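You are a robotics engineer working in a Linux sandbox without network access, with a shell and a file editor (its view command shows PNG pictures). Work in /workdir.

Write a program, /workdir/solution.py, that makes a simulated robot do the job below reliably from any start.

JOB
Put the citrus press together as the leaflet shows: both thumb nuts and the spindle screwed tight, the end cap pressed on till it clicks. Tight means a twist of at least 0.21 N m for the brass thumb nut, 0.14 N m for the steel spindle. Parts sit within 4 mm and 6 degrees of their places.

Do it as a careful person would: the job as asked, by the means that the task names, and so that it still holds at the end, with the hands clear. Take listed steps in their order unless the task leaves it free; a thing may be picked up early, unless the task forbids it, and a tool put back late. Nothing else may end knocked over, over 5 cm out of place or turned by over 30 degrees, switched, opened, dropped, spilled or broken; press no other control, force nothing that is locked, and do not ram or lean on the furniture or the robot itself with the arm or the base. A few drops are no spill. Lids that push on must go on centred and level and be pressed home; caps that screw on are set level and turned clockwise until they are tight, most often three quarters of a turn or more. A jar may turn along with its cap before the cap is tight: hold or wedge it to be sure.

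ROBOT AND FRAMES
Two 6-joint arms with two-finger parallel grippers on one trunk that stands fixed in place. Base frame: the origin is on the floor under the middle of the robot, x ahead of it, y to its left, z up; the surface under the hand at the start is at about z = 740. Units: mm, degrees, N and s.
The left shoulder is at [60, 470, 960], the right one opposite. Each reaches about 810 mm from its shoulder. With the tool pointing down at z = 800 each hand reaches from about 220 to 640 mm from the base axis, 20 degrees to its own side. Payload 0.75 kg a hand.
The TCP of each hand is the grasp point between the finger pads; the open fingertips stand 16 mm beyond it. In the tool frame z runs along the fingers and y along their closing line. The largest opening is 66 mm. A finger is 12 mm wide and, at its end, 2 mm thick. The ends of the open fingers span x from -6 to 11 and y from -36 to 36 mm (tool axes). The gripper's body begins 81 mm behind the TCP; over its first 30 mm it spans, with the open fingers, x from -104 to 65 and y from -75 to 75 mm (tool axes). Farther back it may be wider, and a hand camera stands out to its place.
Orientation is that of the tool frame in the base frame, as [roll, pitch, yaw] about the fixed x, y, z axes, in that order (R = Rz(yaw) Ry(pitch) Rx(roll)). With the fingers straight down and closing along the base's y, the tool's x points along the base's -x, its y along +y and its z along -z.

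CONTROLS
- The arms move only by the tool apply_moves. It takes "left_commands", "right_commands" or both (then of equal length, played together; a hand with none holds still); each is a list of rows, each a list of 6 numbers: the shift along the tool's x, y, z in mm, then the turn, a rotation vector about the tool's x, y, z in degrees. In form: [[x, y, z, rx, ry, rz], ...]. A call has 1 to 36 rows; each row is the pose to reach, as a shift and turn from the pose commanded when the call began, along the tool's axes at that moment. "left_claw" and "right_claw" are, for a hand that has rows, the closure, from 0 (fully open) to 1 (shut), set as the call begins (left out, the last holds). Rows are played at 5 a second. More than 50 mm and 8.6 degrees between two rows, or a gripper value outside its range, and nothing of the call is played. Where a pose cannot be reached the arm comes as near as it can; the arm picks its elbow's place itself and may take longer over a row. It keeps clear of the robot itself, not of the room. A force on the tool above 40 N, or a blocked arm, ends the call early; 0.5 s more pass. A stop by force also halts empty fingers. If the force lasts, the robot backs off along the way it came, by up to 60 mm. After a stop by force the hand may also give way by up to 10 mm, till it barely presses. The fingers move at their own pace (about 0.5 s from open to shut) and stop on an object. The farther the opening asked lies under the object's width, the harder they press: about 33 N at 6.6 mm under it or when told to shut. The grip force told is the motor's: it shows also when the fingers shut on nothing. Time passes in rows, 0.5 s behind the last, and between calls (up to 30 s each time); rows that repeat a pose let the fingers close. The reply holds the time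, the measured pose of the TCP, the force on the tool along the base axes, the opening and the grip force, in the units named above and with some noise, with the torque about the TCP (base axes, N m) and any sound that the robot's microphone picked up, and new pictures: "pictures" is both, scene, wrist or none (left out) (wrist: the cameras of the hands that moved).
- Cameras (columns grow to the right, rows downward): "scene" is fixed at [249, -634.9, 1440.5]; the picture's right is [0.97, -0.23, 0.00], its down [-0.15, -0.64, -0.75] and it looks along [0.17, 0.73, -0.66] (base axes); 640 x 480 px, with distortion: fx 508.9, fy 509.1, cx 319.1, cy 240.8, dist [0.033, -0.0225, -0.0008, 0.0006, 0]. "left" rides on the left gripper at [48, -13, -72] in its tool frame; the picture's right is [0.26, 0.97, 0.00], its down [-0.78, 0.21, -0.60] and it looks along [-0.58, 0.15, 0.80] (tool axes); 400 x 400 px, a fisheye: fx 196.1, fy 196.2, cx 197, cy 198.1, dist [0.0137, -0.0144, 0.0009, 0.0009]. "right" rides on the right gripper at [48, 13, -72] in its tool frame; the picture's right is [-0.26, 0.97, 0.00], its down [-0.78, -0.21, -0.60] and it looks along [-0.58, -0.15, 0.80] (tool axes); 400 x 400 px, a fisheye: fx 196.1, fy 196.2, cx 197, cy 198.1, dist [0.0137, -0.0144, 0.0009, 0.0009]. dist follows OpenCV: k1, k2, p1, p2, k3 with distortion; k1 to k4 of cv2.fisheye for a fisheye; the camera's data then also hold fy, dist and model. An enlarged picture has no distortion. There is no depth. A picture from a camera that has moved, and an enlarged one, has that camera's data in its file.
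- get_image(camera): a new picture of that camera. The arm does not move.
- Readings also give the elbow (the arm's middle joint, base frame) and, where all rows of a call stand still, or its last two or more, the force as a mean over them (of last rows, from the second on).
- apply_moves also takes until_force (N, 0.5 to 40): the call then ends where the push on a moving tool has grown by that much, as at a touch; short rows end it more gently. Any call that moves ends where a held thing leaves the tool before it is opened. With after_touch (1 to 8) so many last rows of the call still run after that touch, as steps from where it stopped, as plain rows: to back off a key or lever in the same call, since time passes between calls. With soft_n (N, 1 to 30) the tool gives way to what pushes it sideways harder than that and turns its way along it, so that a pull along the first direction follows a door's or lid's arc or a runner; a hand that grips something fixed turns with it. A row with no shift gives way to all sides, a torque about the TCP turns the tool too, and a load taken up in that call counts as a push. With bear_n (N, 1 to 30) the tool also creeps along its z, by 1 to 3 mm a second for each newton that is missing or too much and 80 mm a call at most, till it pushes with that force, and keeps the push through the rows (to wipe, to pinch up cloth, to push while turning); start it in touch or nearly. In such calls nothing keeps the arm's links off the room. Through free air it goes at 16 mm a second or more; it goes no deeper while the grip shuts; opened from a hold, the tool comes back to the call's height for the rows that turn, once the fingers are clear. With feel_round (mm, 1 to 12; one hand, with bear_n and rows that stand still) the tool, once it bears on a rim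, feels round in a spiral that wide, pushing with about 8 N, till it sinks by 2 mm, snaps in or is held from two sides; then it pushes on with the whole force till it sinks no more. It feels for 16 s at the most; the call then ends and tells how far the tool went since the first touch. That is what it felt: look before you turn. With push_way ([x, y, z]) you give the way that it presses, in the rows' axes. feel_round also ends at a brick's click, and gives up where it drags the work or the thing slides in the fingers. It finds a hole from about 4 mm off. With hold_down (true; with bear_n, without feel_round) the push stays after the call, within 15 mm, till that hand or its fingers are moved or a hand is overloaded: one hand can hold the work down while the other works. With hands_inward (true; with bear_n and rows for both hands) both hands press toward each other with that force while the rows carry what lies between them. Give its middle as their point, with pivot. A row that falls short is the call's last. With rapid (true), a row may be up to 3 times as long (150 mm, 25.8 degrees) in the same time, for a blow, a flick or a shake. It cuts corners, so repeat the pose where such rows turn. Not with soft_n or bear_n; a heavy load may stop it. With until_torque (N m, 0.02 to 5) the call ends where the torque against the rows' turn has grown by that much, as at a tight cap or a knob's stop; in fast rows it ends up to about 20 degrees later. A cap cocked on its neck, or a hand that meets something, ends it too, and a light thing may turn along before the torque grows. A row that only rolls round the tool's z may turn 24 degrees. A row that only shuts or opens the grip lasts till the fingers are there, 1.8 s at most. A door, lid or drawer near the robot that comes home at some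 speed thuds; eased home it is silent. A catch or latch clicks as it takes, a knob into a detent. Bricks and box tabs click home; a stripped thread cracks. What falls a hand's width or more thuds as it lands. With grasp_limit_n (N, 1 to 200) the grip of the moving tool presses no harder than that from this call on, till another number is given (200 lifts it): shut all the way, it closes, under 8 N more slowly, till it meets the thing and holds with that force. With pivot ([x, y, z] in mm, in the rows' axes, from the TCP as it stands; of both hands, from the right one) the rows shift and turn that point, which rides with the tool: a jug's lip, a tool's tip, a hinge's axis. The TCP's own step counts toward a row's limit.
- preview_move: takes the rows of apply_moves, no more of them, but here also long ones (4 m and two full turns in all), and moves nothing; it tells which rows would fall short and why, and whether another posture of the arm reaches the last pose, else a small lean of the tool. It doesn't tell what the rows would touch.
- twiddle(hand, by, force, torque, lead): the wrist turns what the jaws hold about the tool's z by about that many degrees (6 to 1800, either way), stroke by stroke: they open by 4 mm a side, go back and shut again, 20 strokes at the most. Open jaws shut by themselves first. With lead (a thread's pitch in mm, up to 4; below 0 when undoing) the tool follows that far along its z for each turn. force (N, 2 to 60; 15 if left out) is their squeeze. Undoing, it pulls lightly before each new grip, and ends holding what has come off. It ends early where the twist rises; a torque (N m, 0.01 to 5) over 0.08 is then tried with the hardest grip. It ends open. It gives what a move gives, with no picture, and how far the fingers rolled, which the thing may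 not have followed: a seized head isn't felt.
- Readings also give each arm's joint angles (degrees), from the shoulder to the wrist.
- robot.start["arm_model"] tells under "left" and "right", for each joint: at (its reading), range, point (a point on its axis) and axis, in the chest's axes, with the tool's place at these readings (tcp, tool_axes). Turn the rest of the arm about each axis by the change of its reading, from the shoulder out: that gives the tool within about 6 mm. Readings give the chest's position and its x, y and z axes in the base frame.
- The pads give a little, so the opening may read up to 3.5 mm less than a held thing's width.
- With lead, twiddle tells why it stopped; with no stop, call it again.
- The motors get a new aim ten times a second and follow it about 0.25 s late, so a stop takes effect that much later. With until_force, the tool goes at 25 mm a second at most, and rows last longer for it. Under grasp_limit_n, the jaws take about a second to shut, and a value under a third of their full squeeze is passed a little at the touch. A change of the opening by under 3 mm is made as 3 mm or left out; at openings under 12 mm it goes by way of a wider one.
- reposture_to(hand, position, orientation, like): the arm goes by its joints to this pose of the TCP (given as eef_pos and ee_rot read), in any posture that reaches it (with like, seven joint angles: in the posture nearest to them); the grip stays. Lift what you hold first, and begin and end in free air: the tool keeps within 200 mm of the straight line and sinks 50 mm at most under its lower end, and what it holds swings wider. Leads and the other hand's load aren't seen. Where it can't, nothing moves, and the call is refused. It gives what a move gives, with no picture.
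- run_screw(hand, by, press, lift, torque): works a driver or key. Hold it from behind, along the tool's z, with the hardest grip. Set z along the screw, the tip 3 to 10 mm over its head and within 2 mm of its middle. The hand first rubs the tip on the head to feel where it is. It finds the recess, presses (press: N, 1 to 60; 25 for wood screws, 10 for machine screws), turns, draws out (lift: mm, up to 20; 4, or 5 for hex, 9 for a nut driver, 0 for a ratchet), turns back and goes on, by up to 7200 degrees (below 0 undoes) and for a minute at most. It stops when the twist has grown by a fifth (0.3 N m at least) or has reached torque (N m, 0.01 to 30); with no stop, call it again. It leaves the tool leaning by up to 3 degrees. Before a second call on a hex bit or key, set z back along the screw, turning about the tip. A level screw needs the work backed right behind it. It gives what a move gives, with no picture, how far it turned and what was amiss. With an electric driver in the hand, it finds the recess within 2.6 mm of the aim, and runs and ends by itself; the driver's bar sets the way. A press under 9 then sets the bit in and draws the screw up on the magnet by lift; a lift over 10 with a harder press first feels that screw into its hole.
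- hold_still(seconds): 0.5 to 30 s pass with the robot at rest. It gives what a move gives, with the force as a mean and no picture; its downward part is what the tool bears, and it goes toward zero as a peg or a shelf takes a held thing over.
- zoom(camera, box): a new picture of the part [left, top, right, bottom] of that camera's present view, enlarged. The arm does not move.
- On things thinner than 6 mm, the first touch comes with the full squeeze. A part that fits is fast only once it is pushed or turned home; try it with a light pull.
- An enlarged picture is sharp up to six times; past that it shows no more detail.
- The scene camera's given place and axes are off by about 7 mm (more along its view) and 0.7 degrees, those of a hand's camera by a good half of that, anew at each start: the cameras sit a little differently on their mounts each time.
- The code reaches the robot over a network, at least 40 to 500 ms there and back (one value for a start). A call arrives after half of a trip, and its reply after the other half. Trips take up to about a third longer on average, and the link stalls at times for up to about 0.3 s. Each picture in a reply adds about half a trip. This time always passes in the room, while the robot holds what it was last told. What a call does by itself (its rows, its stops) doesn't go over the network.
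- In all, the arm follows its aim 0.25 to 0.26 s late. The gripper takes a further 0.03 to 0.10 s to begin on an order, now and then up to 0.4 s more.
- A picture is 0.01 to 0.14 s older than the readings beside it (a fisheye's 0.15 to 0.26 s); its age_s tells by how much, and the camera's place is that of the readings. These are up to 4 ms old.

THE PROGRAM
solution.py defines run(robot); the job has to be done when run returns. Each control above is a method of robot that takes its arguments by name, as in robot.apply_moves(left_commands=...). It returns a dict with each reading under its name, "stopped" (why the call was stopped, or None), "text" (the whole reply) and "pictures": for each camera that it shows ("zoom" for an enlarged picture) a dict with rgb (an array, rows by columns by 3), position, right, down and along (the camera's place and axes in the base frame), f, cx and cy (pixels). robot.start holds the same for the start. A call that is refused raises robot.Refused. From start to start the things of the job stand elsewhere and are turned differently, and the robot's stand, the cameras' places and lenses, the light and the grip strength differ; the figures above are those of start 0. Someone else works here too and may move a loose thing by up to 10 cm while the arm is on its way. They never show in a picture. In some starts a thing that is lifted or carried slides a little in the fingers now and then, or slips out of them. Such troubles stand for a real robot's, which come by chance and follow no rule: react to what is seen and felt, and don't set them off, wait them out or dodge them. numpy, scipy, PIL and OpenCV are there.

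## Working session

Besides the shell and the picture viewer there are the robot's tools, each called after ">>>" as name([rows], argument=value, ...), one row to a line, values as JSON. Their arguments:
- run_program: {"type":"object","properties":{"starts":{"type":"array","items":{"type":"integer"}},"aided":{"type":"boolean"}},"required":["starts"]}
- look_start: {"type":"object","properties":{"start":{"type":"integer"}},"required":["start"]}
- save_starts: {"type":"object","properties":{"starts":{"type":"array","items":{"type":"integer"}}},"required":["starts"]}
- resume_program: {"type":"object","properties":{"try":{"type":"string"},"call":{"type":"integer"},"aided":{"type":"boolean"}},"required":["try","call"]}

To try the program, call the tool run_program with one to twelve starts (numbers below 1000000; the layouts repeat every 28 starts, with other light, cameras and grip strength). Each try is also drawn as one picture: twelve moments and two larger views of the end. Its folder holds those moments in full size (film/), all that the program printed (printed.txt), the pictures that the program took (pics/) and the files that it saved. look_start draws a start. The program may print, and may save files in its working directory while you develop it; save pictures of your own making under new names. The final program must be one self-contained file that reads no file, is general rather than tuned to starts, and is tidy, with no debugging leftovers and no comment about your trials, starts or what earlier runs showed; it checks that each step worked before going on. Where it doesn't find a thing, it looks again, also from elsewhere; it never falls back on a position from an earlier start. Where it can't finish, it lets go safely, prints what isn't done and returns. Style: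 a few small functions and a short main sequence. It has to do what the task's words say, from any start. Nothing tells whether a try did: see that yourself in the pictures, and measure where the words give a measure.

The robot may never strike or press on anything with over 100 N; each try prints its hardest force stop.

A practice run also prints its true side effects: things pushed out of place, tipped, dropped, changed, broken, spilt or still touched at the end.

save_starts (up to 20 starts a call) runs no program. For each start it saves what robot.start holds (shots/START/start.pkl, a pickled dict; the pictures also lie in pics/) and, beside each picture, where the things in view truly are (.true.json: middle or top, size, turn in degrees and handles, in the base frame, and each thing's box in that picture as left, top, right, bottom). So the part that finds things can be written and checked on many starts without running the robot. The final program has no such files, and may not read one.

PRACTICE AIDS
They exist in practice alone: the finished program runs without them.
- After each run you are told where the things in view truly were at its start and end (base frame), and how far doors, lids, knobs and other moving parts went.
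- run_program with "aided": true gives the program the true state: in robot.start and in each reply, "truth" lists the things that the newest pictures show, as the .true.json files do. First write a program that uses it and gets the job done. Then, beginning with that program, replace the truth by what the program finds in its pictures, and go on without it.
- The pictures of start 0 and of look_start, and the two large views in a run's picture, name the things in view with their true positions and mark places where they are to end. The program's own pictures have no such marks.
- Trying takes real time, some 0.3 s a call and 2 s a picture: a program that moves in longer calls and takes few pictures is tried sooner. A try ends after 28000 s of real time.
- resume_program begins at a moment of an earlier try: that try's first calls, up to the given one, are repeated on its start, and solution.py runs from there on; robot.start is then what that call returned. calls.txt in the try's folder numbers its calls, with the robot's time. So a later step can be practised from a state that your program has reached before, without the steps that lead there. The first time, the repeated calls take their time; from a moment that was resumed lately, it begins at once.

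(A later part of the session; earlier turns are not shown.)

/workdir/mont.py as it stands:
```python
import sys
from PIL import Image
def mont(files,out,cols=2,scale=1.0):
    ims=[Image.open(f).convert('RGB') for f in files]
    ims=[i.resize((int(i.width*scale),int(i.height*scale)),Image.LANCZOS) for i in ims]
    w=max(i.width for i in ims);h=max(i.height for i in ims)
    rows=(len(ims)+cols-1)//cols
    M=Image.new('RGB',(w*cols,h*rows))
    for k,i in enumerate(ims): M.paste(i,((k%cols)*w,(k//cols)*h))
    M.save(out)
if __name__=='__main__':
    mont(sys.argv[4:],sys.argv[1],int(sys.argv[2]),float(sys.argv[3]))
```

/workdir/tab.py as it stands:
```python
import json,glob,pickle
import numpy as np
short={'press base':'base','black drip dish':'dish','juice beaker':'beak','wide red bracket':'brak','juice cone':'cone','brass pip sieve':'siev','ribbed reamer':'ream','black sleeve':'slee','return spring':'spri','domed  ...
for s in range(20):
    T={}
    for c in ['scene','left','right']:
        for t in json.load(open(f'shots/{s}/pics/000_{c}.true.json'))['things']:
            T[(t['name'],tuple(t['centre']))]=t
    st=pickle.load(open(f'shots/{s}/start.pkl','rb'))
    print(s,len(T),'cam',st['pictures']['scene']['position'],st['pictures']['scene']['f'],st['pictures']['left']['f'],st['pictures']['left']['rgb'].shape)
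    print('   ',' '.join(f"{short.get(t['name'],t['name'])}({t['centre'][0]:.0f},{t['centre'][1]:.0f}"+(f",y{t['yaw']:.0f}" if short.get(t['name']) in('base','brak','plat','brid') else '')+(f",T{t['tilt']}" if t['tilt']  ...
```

```bash
mkdir -p /workdir/dev; cd /workdir
cat > dev/kin.py <<'E'
import numpy as np, cv2, pickle, time
from scipy.spatial.transform import Rotation
SIDE={'left':1,'right':-1}
def rot(v): return Rotation.from_rotvec(np.radians(np.asarray(v,float))).as_matrix()
def rvec(R): return np.degrees(Rotation.from_matrix(R).as_rotvec())
def rz(a): return rot([0,0,a])
def ry(a): return rot([0,a,0])
def rx(a): return rot([a,0,0])
def frame(p=(0,0,0),R=np.eye(3)):
    T=np.eye(4);T[:3,:3]=R;T[:3,3]=p;return T
inv=np.linalg.inv
L1,OFF,L2,L3=305.85,11.23,300.0,199.7
def shoulder(h): return np.array([60,470*SIDE[h],960.])
def fk(h,q):
    R=rz(q[0]);p=shoulder(h)+R@ry(q[1]+OFF)@[0,0,L1]
    R=R@ry(q[1]+q[2]);p=p+R@[0,0,L2]
    R=R@rz(q[3])@ry(q[4])@rz(q[5])
    return frame(p+R@[0,0,L3],R)
def ik(h,T):
    w=T[:3,3]-L3*T[:3,2]-shoulder(h);d=np.linalg.norm(w)
    c=(d*d-L1*L1-L2*L2)/(2*L1*L2)
    if abs(c)>1: return None
    e=np.arccos(c);az=np.degrees(np.arctan2(w[1],w[0]))
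    a=np.degrees(np.arctan2(np.hypot(w[0],w[1]),w[2])-np.arctan2(L2*np.sin(e),L1+L2*c))
    q2,q4=a-OFF,np.degrees(e)+OFF
    M=(rz(az)@ry(q2+q4)).T@T[:3,:3]
    return np.array([az,q2,q4,*np.degrees([np.arctan2(M[1,2],M[0,2]),np.arccos(np.clip(M[2,2],-1,1)),np.arctan2(M[2,1],-M[2,0])])])
def readpose(r,h): return frame(r[h+'_eef_pos'],Rotation.from_euler('xyz',r[h+'_ee_rot'],degrees=True).as_matrix())
def readq(r,h):
    a=np.array(r[h+'_joint angles'])[[0,1,3,4,5,6]];s=-SIDE[h]
    return a*[s,1,1,s,1,s]
def tool(p,yaw=0,tilt=0,spin=0):
    "fingers lean toward azimuth yaw by tilt; spin 0: camera on the underside"
    return frame(p,rz(yaw)@ry(180-tilt)@rz(spin))
E
cat > dev/exp.py <<'E'
LOG=[]
class Rig:
    def __init__(s,robot):
        s.robot=robot;s.r=robot.start
        s.cmd={h:readpose(s.r,h) for h in SIDE}
    def call(s,name,**k):
        r=getattr(s.robot,name)(**k)
        if 'left_eef_pos' in r: s.r=r
        LOG.append((name,k,{h:s.cmd[h].copy() for h in SIDE},r if 'left_eef_pos' in r else {**s.r,**r}))
        if r.get('stopped'): print(name,'stopped',r['stopped'])
        return r
    def play(s,h,poses,claw=None,**k):
        for i in range(0,len(poses),36):
            part=poses[i:i+36];B=inv(s.cmd[h])
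            rows=[[float(v) for v in (*(B@T)[:3,3],*rvec((B@T)[:3,:3]))] for T in part]
            s.cmd[h]=part[-1]
            if claw is not None: k[h+'_claw']=claw
            r=s.call('apply_moves',**{h+'_commands':rows},**k)
            if r['stopped']: s.cmd[h]=readpose(r,h);break
        return r
    def joint(s,h,T,**k):
        a,b=ik(h,s.cmd[h]),ik(h,T)
        for n in range(1,200):
            P=[fk(h,a+(b-a)*i/n) for i in range(n+1)]
            D=[inv(x)@y for x,y in zip(P,P[1:])]
            if max(np.linalg.norm(d[:3,3]) for d in D)<40 and max(np.linalg.norm(rvec(d[:3,:3])) for d in D)<8: break
        return s.play(h,P[1:]+[T],**k)
    def line(s,h,T,step=30,hold=1,**k):
        A=s.cmd[h];v=rvec(A[:3,:3].T@T[:3,:3]);d=T[:3,3]-A[:3,3]
        n=int(max(np.linalg.norm(d)/step,np.linalg.norm(v)/8))+1
        return s.play(h,[frame(A[:3,3]+d*i/n,A[:3,:3]@rot(v*i/n)) for i in range(1,n+1)]+[T]*hold,**k)
    def sync(s,h,T):
        s.cmd[h]=T
        return s.call('reposture_to',hand=h,position=[float(v) for v in T[:3,3]],orientation=[float(v) for v in Rotation.from_matrix(T[:3,:3]).as_euler('xyz',degrees=True)])
    def pic(s,c): return s.call('get_image',camera=c)['pictures'][c]
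    def zoom(s,c,box): return s.call('zoom',camera=c,box=[int(v) for v in box])['pictures']['zoom']
    def save(s):
        pickle.dump((s.robot.start,LOG),open('log.pkl','wb'))
def pix(p,X):
    v=np.array([p['right'],p['down'],p['along']])@(np.asarray(X)-p['position'])
    if p.get('model')=='fisheye':
        r=np.hypot(v[0],v[1]);return np.array([p['cx'],p['cy']])+p['f']*np.arctan2(r,v[2])*v[:2]/r
    return np.array([p['cx'],p['cy']])+p['f']*v[:2]/v[2]
E
cat > dev/e1.py <<'E'
def run(robot):
    g=Rig(robot)
    try:
        for h in SIDE:
            r=g.sync(h,tool([350,250*SIDE[h],1060]));print(r['time_s'],r[h+'_eef_pos'],r[h+'_ee_rot'],readq(r,h),ik(h,readpose(r,h)).round(2))
        g.joint('right',tool([250,-350,1060]))
        rng=np.random.default_rng(0)
        for h in SIDE:
            n=0
            while n<36:
                T=tool([rng.uniform(280,560),SIDE[h]*rng.uniform(0,380),rng.uniform(1030,1090) ],rng.uniform(-120,120),rng.uniform(0,45)*(n%3>0),rng.uniform(-120,120))
                if n>=18:
                    T[2,3]=rng.uniform(870,950)
                    if (h=='left' and T[1,3]<270) or (h=='right' and T[1,3]>-190): continue
                q=ik(h,T)
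                if q is None or q[2]<35 or abs(q[3])>70 or not 25<q[4]<115 or abs(q[5])>150: continue
                if n==18: g.joint(h,tool([380,300*SIDE[h],1060]))
                g.joint(h,T);g.call('hold_still',seconds=0.5);g.pic(h);n+=1
            g.joint(h,tool([250,400*SIDE[h],1060]))
        g.pic('scene')
    finally: g.save()
E
cat dev/kin.py dev/exp.py dev/e1.py > solution.py
```

```text
(no output)
```

>>> run_program(starts=[0,1])

```text
start 0: the program ran to its end; ended at 340 s after 225 calls; force stops 0; side effects: none; picture: runs/004_start0/film.png
truly, at the start (base frame, mm): press base middle [474.0, 55.0, 857.0], turned 87.0 degrees; black drip dish middle [666.0, 386.0, 747.0], turned -69.0 degrees; juice beaker middle [646.0, 293.0, 770.0], turned -106.0 degrees; wide red bracket middle [471.0, 260.0, 744.0], turned 88.0 degrees; juice cone middle [591.0, 131.0, 754.0], turned 58.0 degrees; brass pip sieve middle [345.0, -97.0, 748.0], turned 73.0 degrees; ribbed reamer middle [305.0, -258.0, 757.0], turned -51.0 degrees; black sleeve middle [286.0, -197.0, 782.0], turned 165.0 degrees; return spring middle [327.0, -161.0, 767.0], turned 99.0 degrees; black sleeve middle [606.0, 44.0, 782.0], turned 102.0 degrees; return spring middle [315.0, -34.0, 767.0], turned 42.0 degrees; domed press plate middle [386.0, 337.0, 751.0], turned -90.0 degrees; narrow red bridge middle [313.0, 379.0, 747.0], turned 101.0 degrees; black handwheel middle [346.0, 37.0, 746.0], turned -61.0 degrees; brass thumb nut middle [621.0, 106.0, 747.0], turned 21.0 degrees; brass thumb nut middle [376.0, 173.0, 747.0], turned -86.0 degrees
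truly, at the end (base frame, mm): press base middle [474.0, 55.0, 857.0], turned 87.0 degrees; black drip dish middle [666.0, 386.0, 747.0], turned -69.0 degrees; juice beaker middle [646.0, 293.0, 770.0], turned -106.0 degrees; wide red bracket middle [471.0, 260.0, 744.0], turned 88.0 degrees; juice cone middle [591.0, 131.0, 754.0], turned 58.0 degrees; brass pip sieve middle [345.0, -97.0, 748.0], turned 73.0 degrees; ribbed reamer middle [305.0, -258.0, 757.0], turned -51.0 degrees; black sleeve middle [286.0, -197.0, 782.0], turned 165.0 degrees; return spring middle [327.0, -161.0, 767.0], turned 99.0 degrees; black sleeve middle [606.0, 44.0, 782.0], turned 102.0 degrees; return spring middle [315.0, -34.0, 767.0], turned 42.0 degrees; domed press plate middle [386.0, 337.0, 751.0], turned -90.0 degrees; narrow red bridge middle [313.0, 379.0, 747.0], turned 101.0 degrees; black handwheel middle [346.0, 37.0, 746.0], turned -61.0 degrees; brass thumb nut middle [621.0, 106.0, 747.0], turned 21.0 degrees; brass thumb nut middle [376.0, 173.0, 747.0], turned -86.0 degrees
0.9 [352.9, 247.8, 1050.6] [179.3, -1.0, -179.9] [-37.2   2.4  88.9  -0.1  90.  -37.3] [-3.716e+01  2.380e+00  8.896e+01 -5.000e-02  8.988e+01 -3.725e+01]
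2.1 [352.5, -247.8, 1051.6] [-179.3, -0.8, 179.8] [37.3  2.2 89.   0.  89.9 37.4] [ 3.726e+01  2.210e+00  8.898e+01 -7.000e-02  8.987e+01  3.746e+01]

start 1: the program ran to its end; ended at 367 s after 225 calls; force stops 0; side effects: none; picture: runs/004_start1/film.png
truly, at the start (base frame, mm): press base middle [449.0, 123.0, 857.0], turned -88.0 degrees; black drip dish middle [628.0, 314.0, 747.0], turned -85.0 degrees; juice beaker middle [708.0, 296.0, 770.0], turned 82.0 degrees; wide red bracket middle [539.0, 308.0, 744.0], turned -92.0 degrees; juice cone middle [352.0, -39.0, 754.0], turned -156.0 degrees; brass pip sieve middle [295.0, -163.0, 748.0], turned -110.0 degrees; ribbed reamer middle [314.0, -246.0, 757.0], turned -56.0 degrees; black sleeve middle [642.0, -131.0, 782.0], turned 98.0 degrees; return spring middle [519.0, -287.0, 767.0], turned 11.0 degrees; black sleeve middle [548.0, -28.0, 782.0], turned 60.0 degrees; return spring middle [385.0, -222.0, 767.0], turned 22.0 degrees; domed press plate middle [381.0, 322.0, 751.0], turned -88.0 degrees; narrow red bridge middle [299.0, 342.0, 747.0], turned -78.0 degrees; black handwheel middle [336.0, 193.0, 746.0], turned 79.0 degrees; brass thumb nut middle [357.0, 115.0, 747.0], turned 83.0 degrees; brass thumb nut middle [546.0, 162.0, 747.0], turned 58.0 degrees
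truly, at the end (base frame, mm): press base middle [449.0, 123.0, 857.0], turned -87.0 degrees; black drip dish middle [628.0, 314.0, 747.0], turned -85.0 degrees; juice beaker middle [708.0, 296.0, 770.0], turned 82.0 degrees; wide red bracket middle [539.0, 308.0, 744.0], turned -92.0 degrees; juice cone middle [352.0, -39.0, 754.0], turned -156.0 degrees; brass pip sieve middle [295.0, -163.0, 748.0], turned -110.0 degrees; ribbed reamer middle [314.0, -246.0, 757.0], turned -56.0 degrees; black sleeve middle [642.0, -131.0, 782.0], turned 98.0 degrees; black sleeve middle [548.0, -28.0, 782.0], turned 60.0 degrees; return spring middle [385.0, -222.0, 767.0], turned 22.0 degrees; domed press plate middle [381.0, 322.0, 751.0], turned -88.0 degrees; narrow red bridge middle [299.0, 342.0, 747.0], turned -78.0 degrees; black handwheel middle [336.0, 193.0, 746.0], turned 79.0 degrees; brass thumb nut middle [357.0, 115.0, 747.0], turned 83.0 degrees; brass thumb nut middle [546.0, 162.0, 747.0], turned 58.0 degrees; steel spindle middle [594.0, 29.0, 753.0], turned 11.0 degrees
0.9 [349.1, 249.1, 1045.7] [178.8, -1.9, -180.0] [-37.3   2.4  89.8  -0.2  90.1 -37.2] [-37.28   2.36  89.94  -0.2   89.94 -37.25]
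2.2 [352.8, -247.8, 1050.8] [-179.4, -1.1, 179.8] [37.1  2.4 88.9  0.2 90.  37.2] [37.09  2.38 88.92  0.19 89.94 37.28]
```

```bash
cd /workdir; ls -la runs/00[4-9]*/ | head -30; df -h . | tail -1
```

```text
runs/004_start0/:
total 38312
drwxr-xr-x 4 agent agent     4096 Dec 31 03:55 .
drwxr-xr-x 6 agent agent     4096 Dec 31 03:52 ..
-rw-r--r-- 1 agent agent     5008 Jan  1  1970 calls.txt
drwxr-xr-x 2 agent agent     4096 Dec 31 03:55 film
-rw-r--r-- 1 agent agent  1348196 Jan  1  1970 film.png
-rw-r--r-- 1 agent agent 37839381 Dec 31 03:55 log.pkl
drwxr-xr-x 2 agent agent     4096 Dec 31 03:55 pics
-rw-r--r-- 1 agent agent      305 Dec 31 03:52 printed.txt
-rw-r--r-- 1 agent agent     4861 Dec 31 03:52 solution.py

runs/004_start1/:
total 38316
drwxr-xr-x 4 agent agent     4096 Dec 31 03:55 .
drwxr-xr-x 6 agent agent     4096 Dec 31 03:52 ..
-rw-r--r-- 1 agent agent     5009 Jan  1  1970 calls.txt
drwxr-xr-x 2 agent agent     4096 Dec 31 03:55 film
-rw-r--r-- 1 agent agent  1351976 Jan  1  1970 film.png
-rw-r--r-- 1 agent agent 37839374 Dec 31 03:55 log.pkl
drwxr-xr-x 2 agent agent     4096 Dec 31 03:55 pics
-rw-r--r-- 1 agent agent      251 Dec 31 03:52 printed.txt
-rw-r--r-- 1 agent agent     4861 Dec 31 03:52 solution.py
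/dev/vda        252G  1.5G   80G   2% /
```

```bash
cd /workdir; P=runs/004_start0/pics; ls $P | head -12; python3 mont.py v/a.png 4 1 $(ls $P/*_left.png | sed -n '2p;3p;4p;5p;20p;21p;22p;23p') $(ls $P/*_right.png | sed -n '2p;3p;21p;22p')
```

```text
000_left.json
000_left.png
000_right.json
000_right.png
000_scene.json
000_scene.png
007_left.json
007_left.png
010_left.json
010_left.png
014_left.json
014_left.png
```

View /workdir/v/a.png

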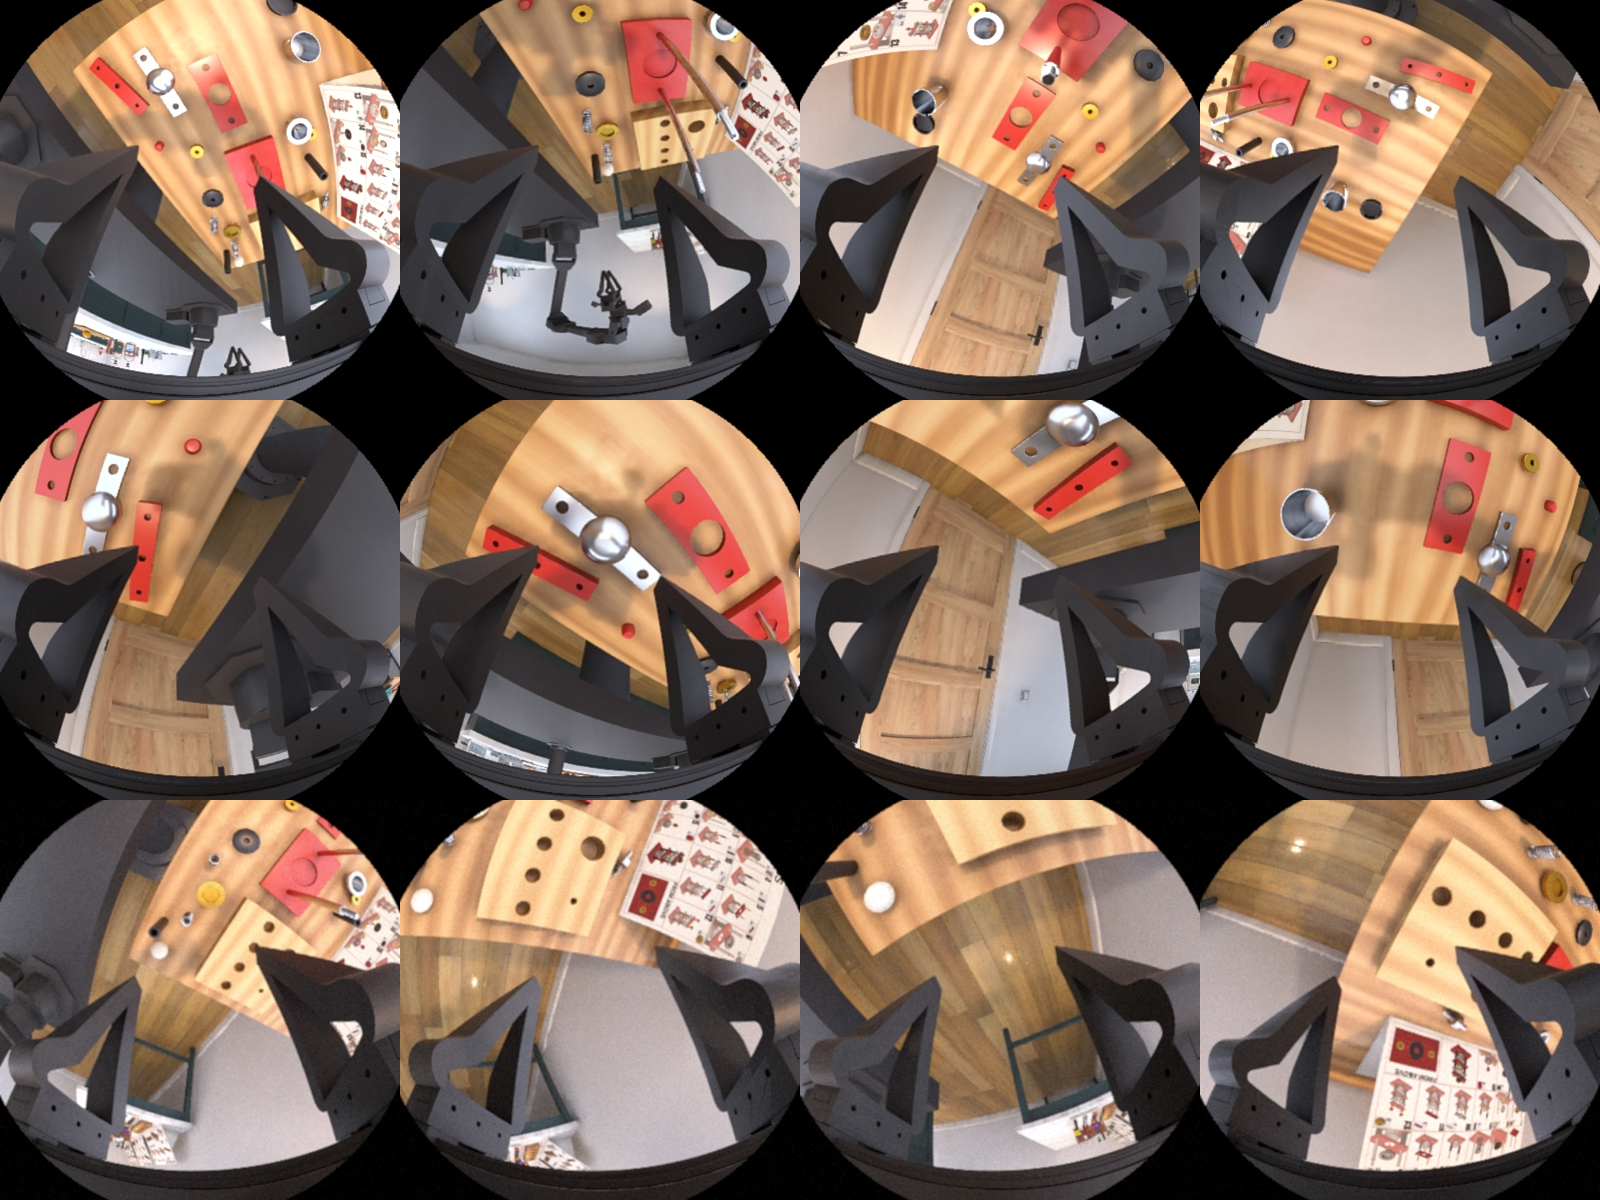

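```bash
cd /workdir; cat > dev/e2.py <<'E'
CAM={'left':np.array([48,-13,-72.]),'right':np.array([48,13,-72.])}
def run(robot):
    g=Rig(robot)
    try:
        for h in SIDE: g.sync(h,tool([300,400*SIDE[h],1060]))
        g.joint('left',tool([150,100,1150],-60,20))
        things={}
        for t in robot.start['truth']: things.setdefault(t['name'],t['centre'])
        things['spindle']=[594,29,753];things['cap']=[315,112,750]
        things['tip1']=[449,178,960];things['tip2']=[451,68,960];things['press base']=[449,123,755]
        sc=robot.start['pictures']['scene']
        for n,c in things.items():
            u=pix(sc,c);w=80 if n in('press base','wide red bracket','domed press plate','narrow red bridge') else 50
            g.zoom('scene',[u[0]-w,u[1]-w*.75,u[0]+w,u[1]+w*.75]);print(len(LOG),n)
        g.joint('left',tool([300,400,1060]))
        for n,c in things.items():
            c=np.array(c,float);h='left' if c[1]>20 else 'right'
            if n.startswith('tip') or n in('press base','spindle'): continue
            az=np.degrees(np.arctan2(*(c-shoulder(h))[1::-1]))
            for tilt,spin,back in((25,180,130),(30,0,110)):
                R=tool([0,0,0],az,tilt,spin)[:3,:3]
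                view=R@(-CAM[h]/np.linalg.norm(CAM[h]))
                T=frame(c-view*(back-(0 if spin else 20)),R)
                if spin: T[2,3]=max(T[2,3],c[2]+70);T[:3,3]-=0*view
                if spin: T[:3,3]=c-view*75
                q=ik(h,T)
                if q is None or q[2]<20: print('no',n);continue
                if spin: T=T@frame(R=rz(0))
                g.sync(h,frame([g.cmd[h][0,3],g.cmd[h][1,3],1080],g.cmd[h][:3,:3])) if 0 else None
                try: g.sync(h,T)
                except robot.Refused as e: print('refused',n,e);continue
                g.call('hold_still',seconds=0.5)
                p=g.pic(h);u=pix(p,c);w=100 if n in('wide red bracket','domed press plate','narrow red bridge') else 55
                g.zoom(h,[u[0]-w,u[1]-w,u[0]+w,u[1]+w]);print(len(LOG),n,spin)
                g.line(h,frame(g.cmd[h][:3,3]+[0,0,60],g.cmd[h][:3,:3]))
    finally: g.save()
E
python3 - <<'E'
import re
s=open('/workdir/dev/e2.py').read()
s=s.replace("((25,180,130),(30,0,110))","((25,180,130),)").replace("or n in('press base','spindle')","or n in('press base','cap','brass thumb nut')")
open('/workdir/dev/e2.py','w').write(s)
E
cat dev/kin.py dev/exp.py dev/e2.py > solution.py
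```

```text
(no output)
```

>>> run_program(starts=[1], aided=true)

```text
start 1: the program ran to its end; ended at 57 s after 67 calls; force stops 0; side effects: none; picture: runs/005_start1/film.png
truly, at the start (base frame, mm): press base middle [449.0, 123.0, 857.0], turned -88.0 degrees; black drip dish middle [628.0, 314.0, 747.0], turned -85.0 degrees; juice beaker middle [708.0, 296.0, 770.0], turned 82.0 degrees; wide red bracket middle [539.0, 308.0, 744.0], turned -92.0 degrees; juice cone middle [352.0, -39.0, 754.0], turned -156.0 degrees; brass pip sieve middle [295.0, -163.0, 748.0], turned -110.0 degrees; ribbed reamer middle [314.0, -246.0, 757.0], turned -56.0 degrees; black sleeve middle [642.0, -131.0, 782.0], turned 98.0 degrees; return spring middle [519.0, -287.0, 767.0], turned 11.0 degrees; black sleeve middle [548.0, -28.0, 782.0], turned 60.0 degrees; return spring middle [385.0, -222.0, 767.0], turned 22.0 degrees; domed press plate middle [381.0, 322.0, 751.0], turned -88.0 degrees; narrow red bridge middle [299.0, 342.0, 747.0], turned -78.0 degrees; black handwheel middle [336.0, 193.0, 746.0], turned 79.0 degrees; brass thumb nut middle [357.0, 115.0, 747.0], turned 83.0 degrees; brass thumb nut middle [546.0, 162.0, 747.0], turned 58.0 degrees
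truly, at the end (base frame, mm): press base middle [449.0, 123.0, 857.0], turned -88.0 degrees; black drip dish middle [628.0, 314.0, 747.0], turned -85.0 degrees; juice beaker middle [708.0, 296.0, 770.0], turned 82.0 degrees; wide red bracket middle [539.0, 308.0, 744.0], turned -92.0 degrees; juice cone middle [352.0, -39.0, 754.0], turned -156.0 degrees; brass pip sieve middle [295.0, -163.0, 748.0], turned -110.0 degrees; ribbed reamer middle [314.0, -246.0, 757.0], turned -56.0 degrees; black sleeve middle [642.0, -131.0, 782.0], turned 98.0 degrees; return spring middle [519.0, -287.0, 767.0], turned 11.0 degrees; black sleeve middle [548.0, -28.0, 782.0], turned 60.0 degrees; return spring middle [385.0, -222.0, 767.0], turned 22.0 degrees; domed press plate middle [381.0, 322.0, 751.0], turned -88.0 degrees; narrow red bridge middle [299.0, 342.0, 747.0], turned -78.0 degrees; black handwheel middle [336.0, 193.0, 746.0], turned 79.0 degrees; brass thumb nut middle [357.0, 115.0, 747.0], turned 83.0 degrees; brass thumb nut middle [546.0, 162.0, 747.0], turned 58.0 degrees
4 press base
5 black drip dish
6 juice beaker
7 wide red bracket
8 juice cone
9 brass pip sieve
10 ribbed reamer
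11 black sleeve
12 return spring
13 domed press plate
14 narrow red bridge
15 black handwheel
16 brass thumb nut
17 spindle
18 cap
19 tip1
20 tip2
25 black drip dish 180
refused juice beaker it found no way there; nothing moved
30 wide red bracket 180
35 juice cone 180
40 brass pip sieve 180
45 ribbed reamer 180
no black sleeve
50 return spring 180
55 domed press plate 180
60 narrow red bridge 180
65 black handwheel 180
no spindle
```

```bash
cd /workdir; P=runs/005_start1/pics; python3 mont.py v/a.png 3 1 $(ls $P/*_zoom.png | sed -n '1,9p'); python3 mont.py v/b.png 3 1 $(ls $P/*_zoom.png | sed -n '10,17p');python3 mont.py v/c.png 3 1.3 $(ls $P/*_zoom.png | sed -n '18,30p')
```

```text
(no output)
```

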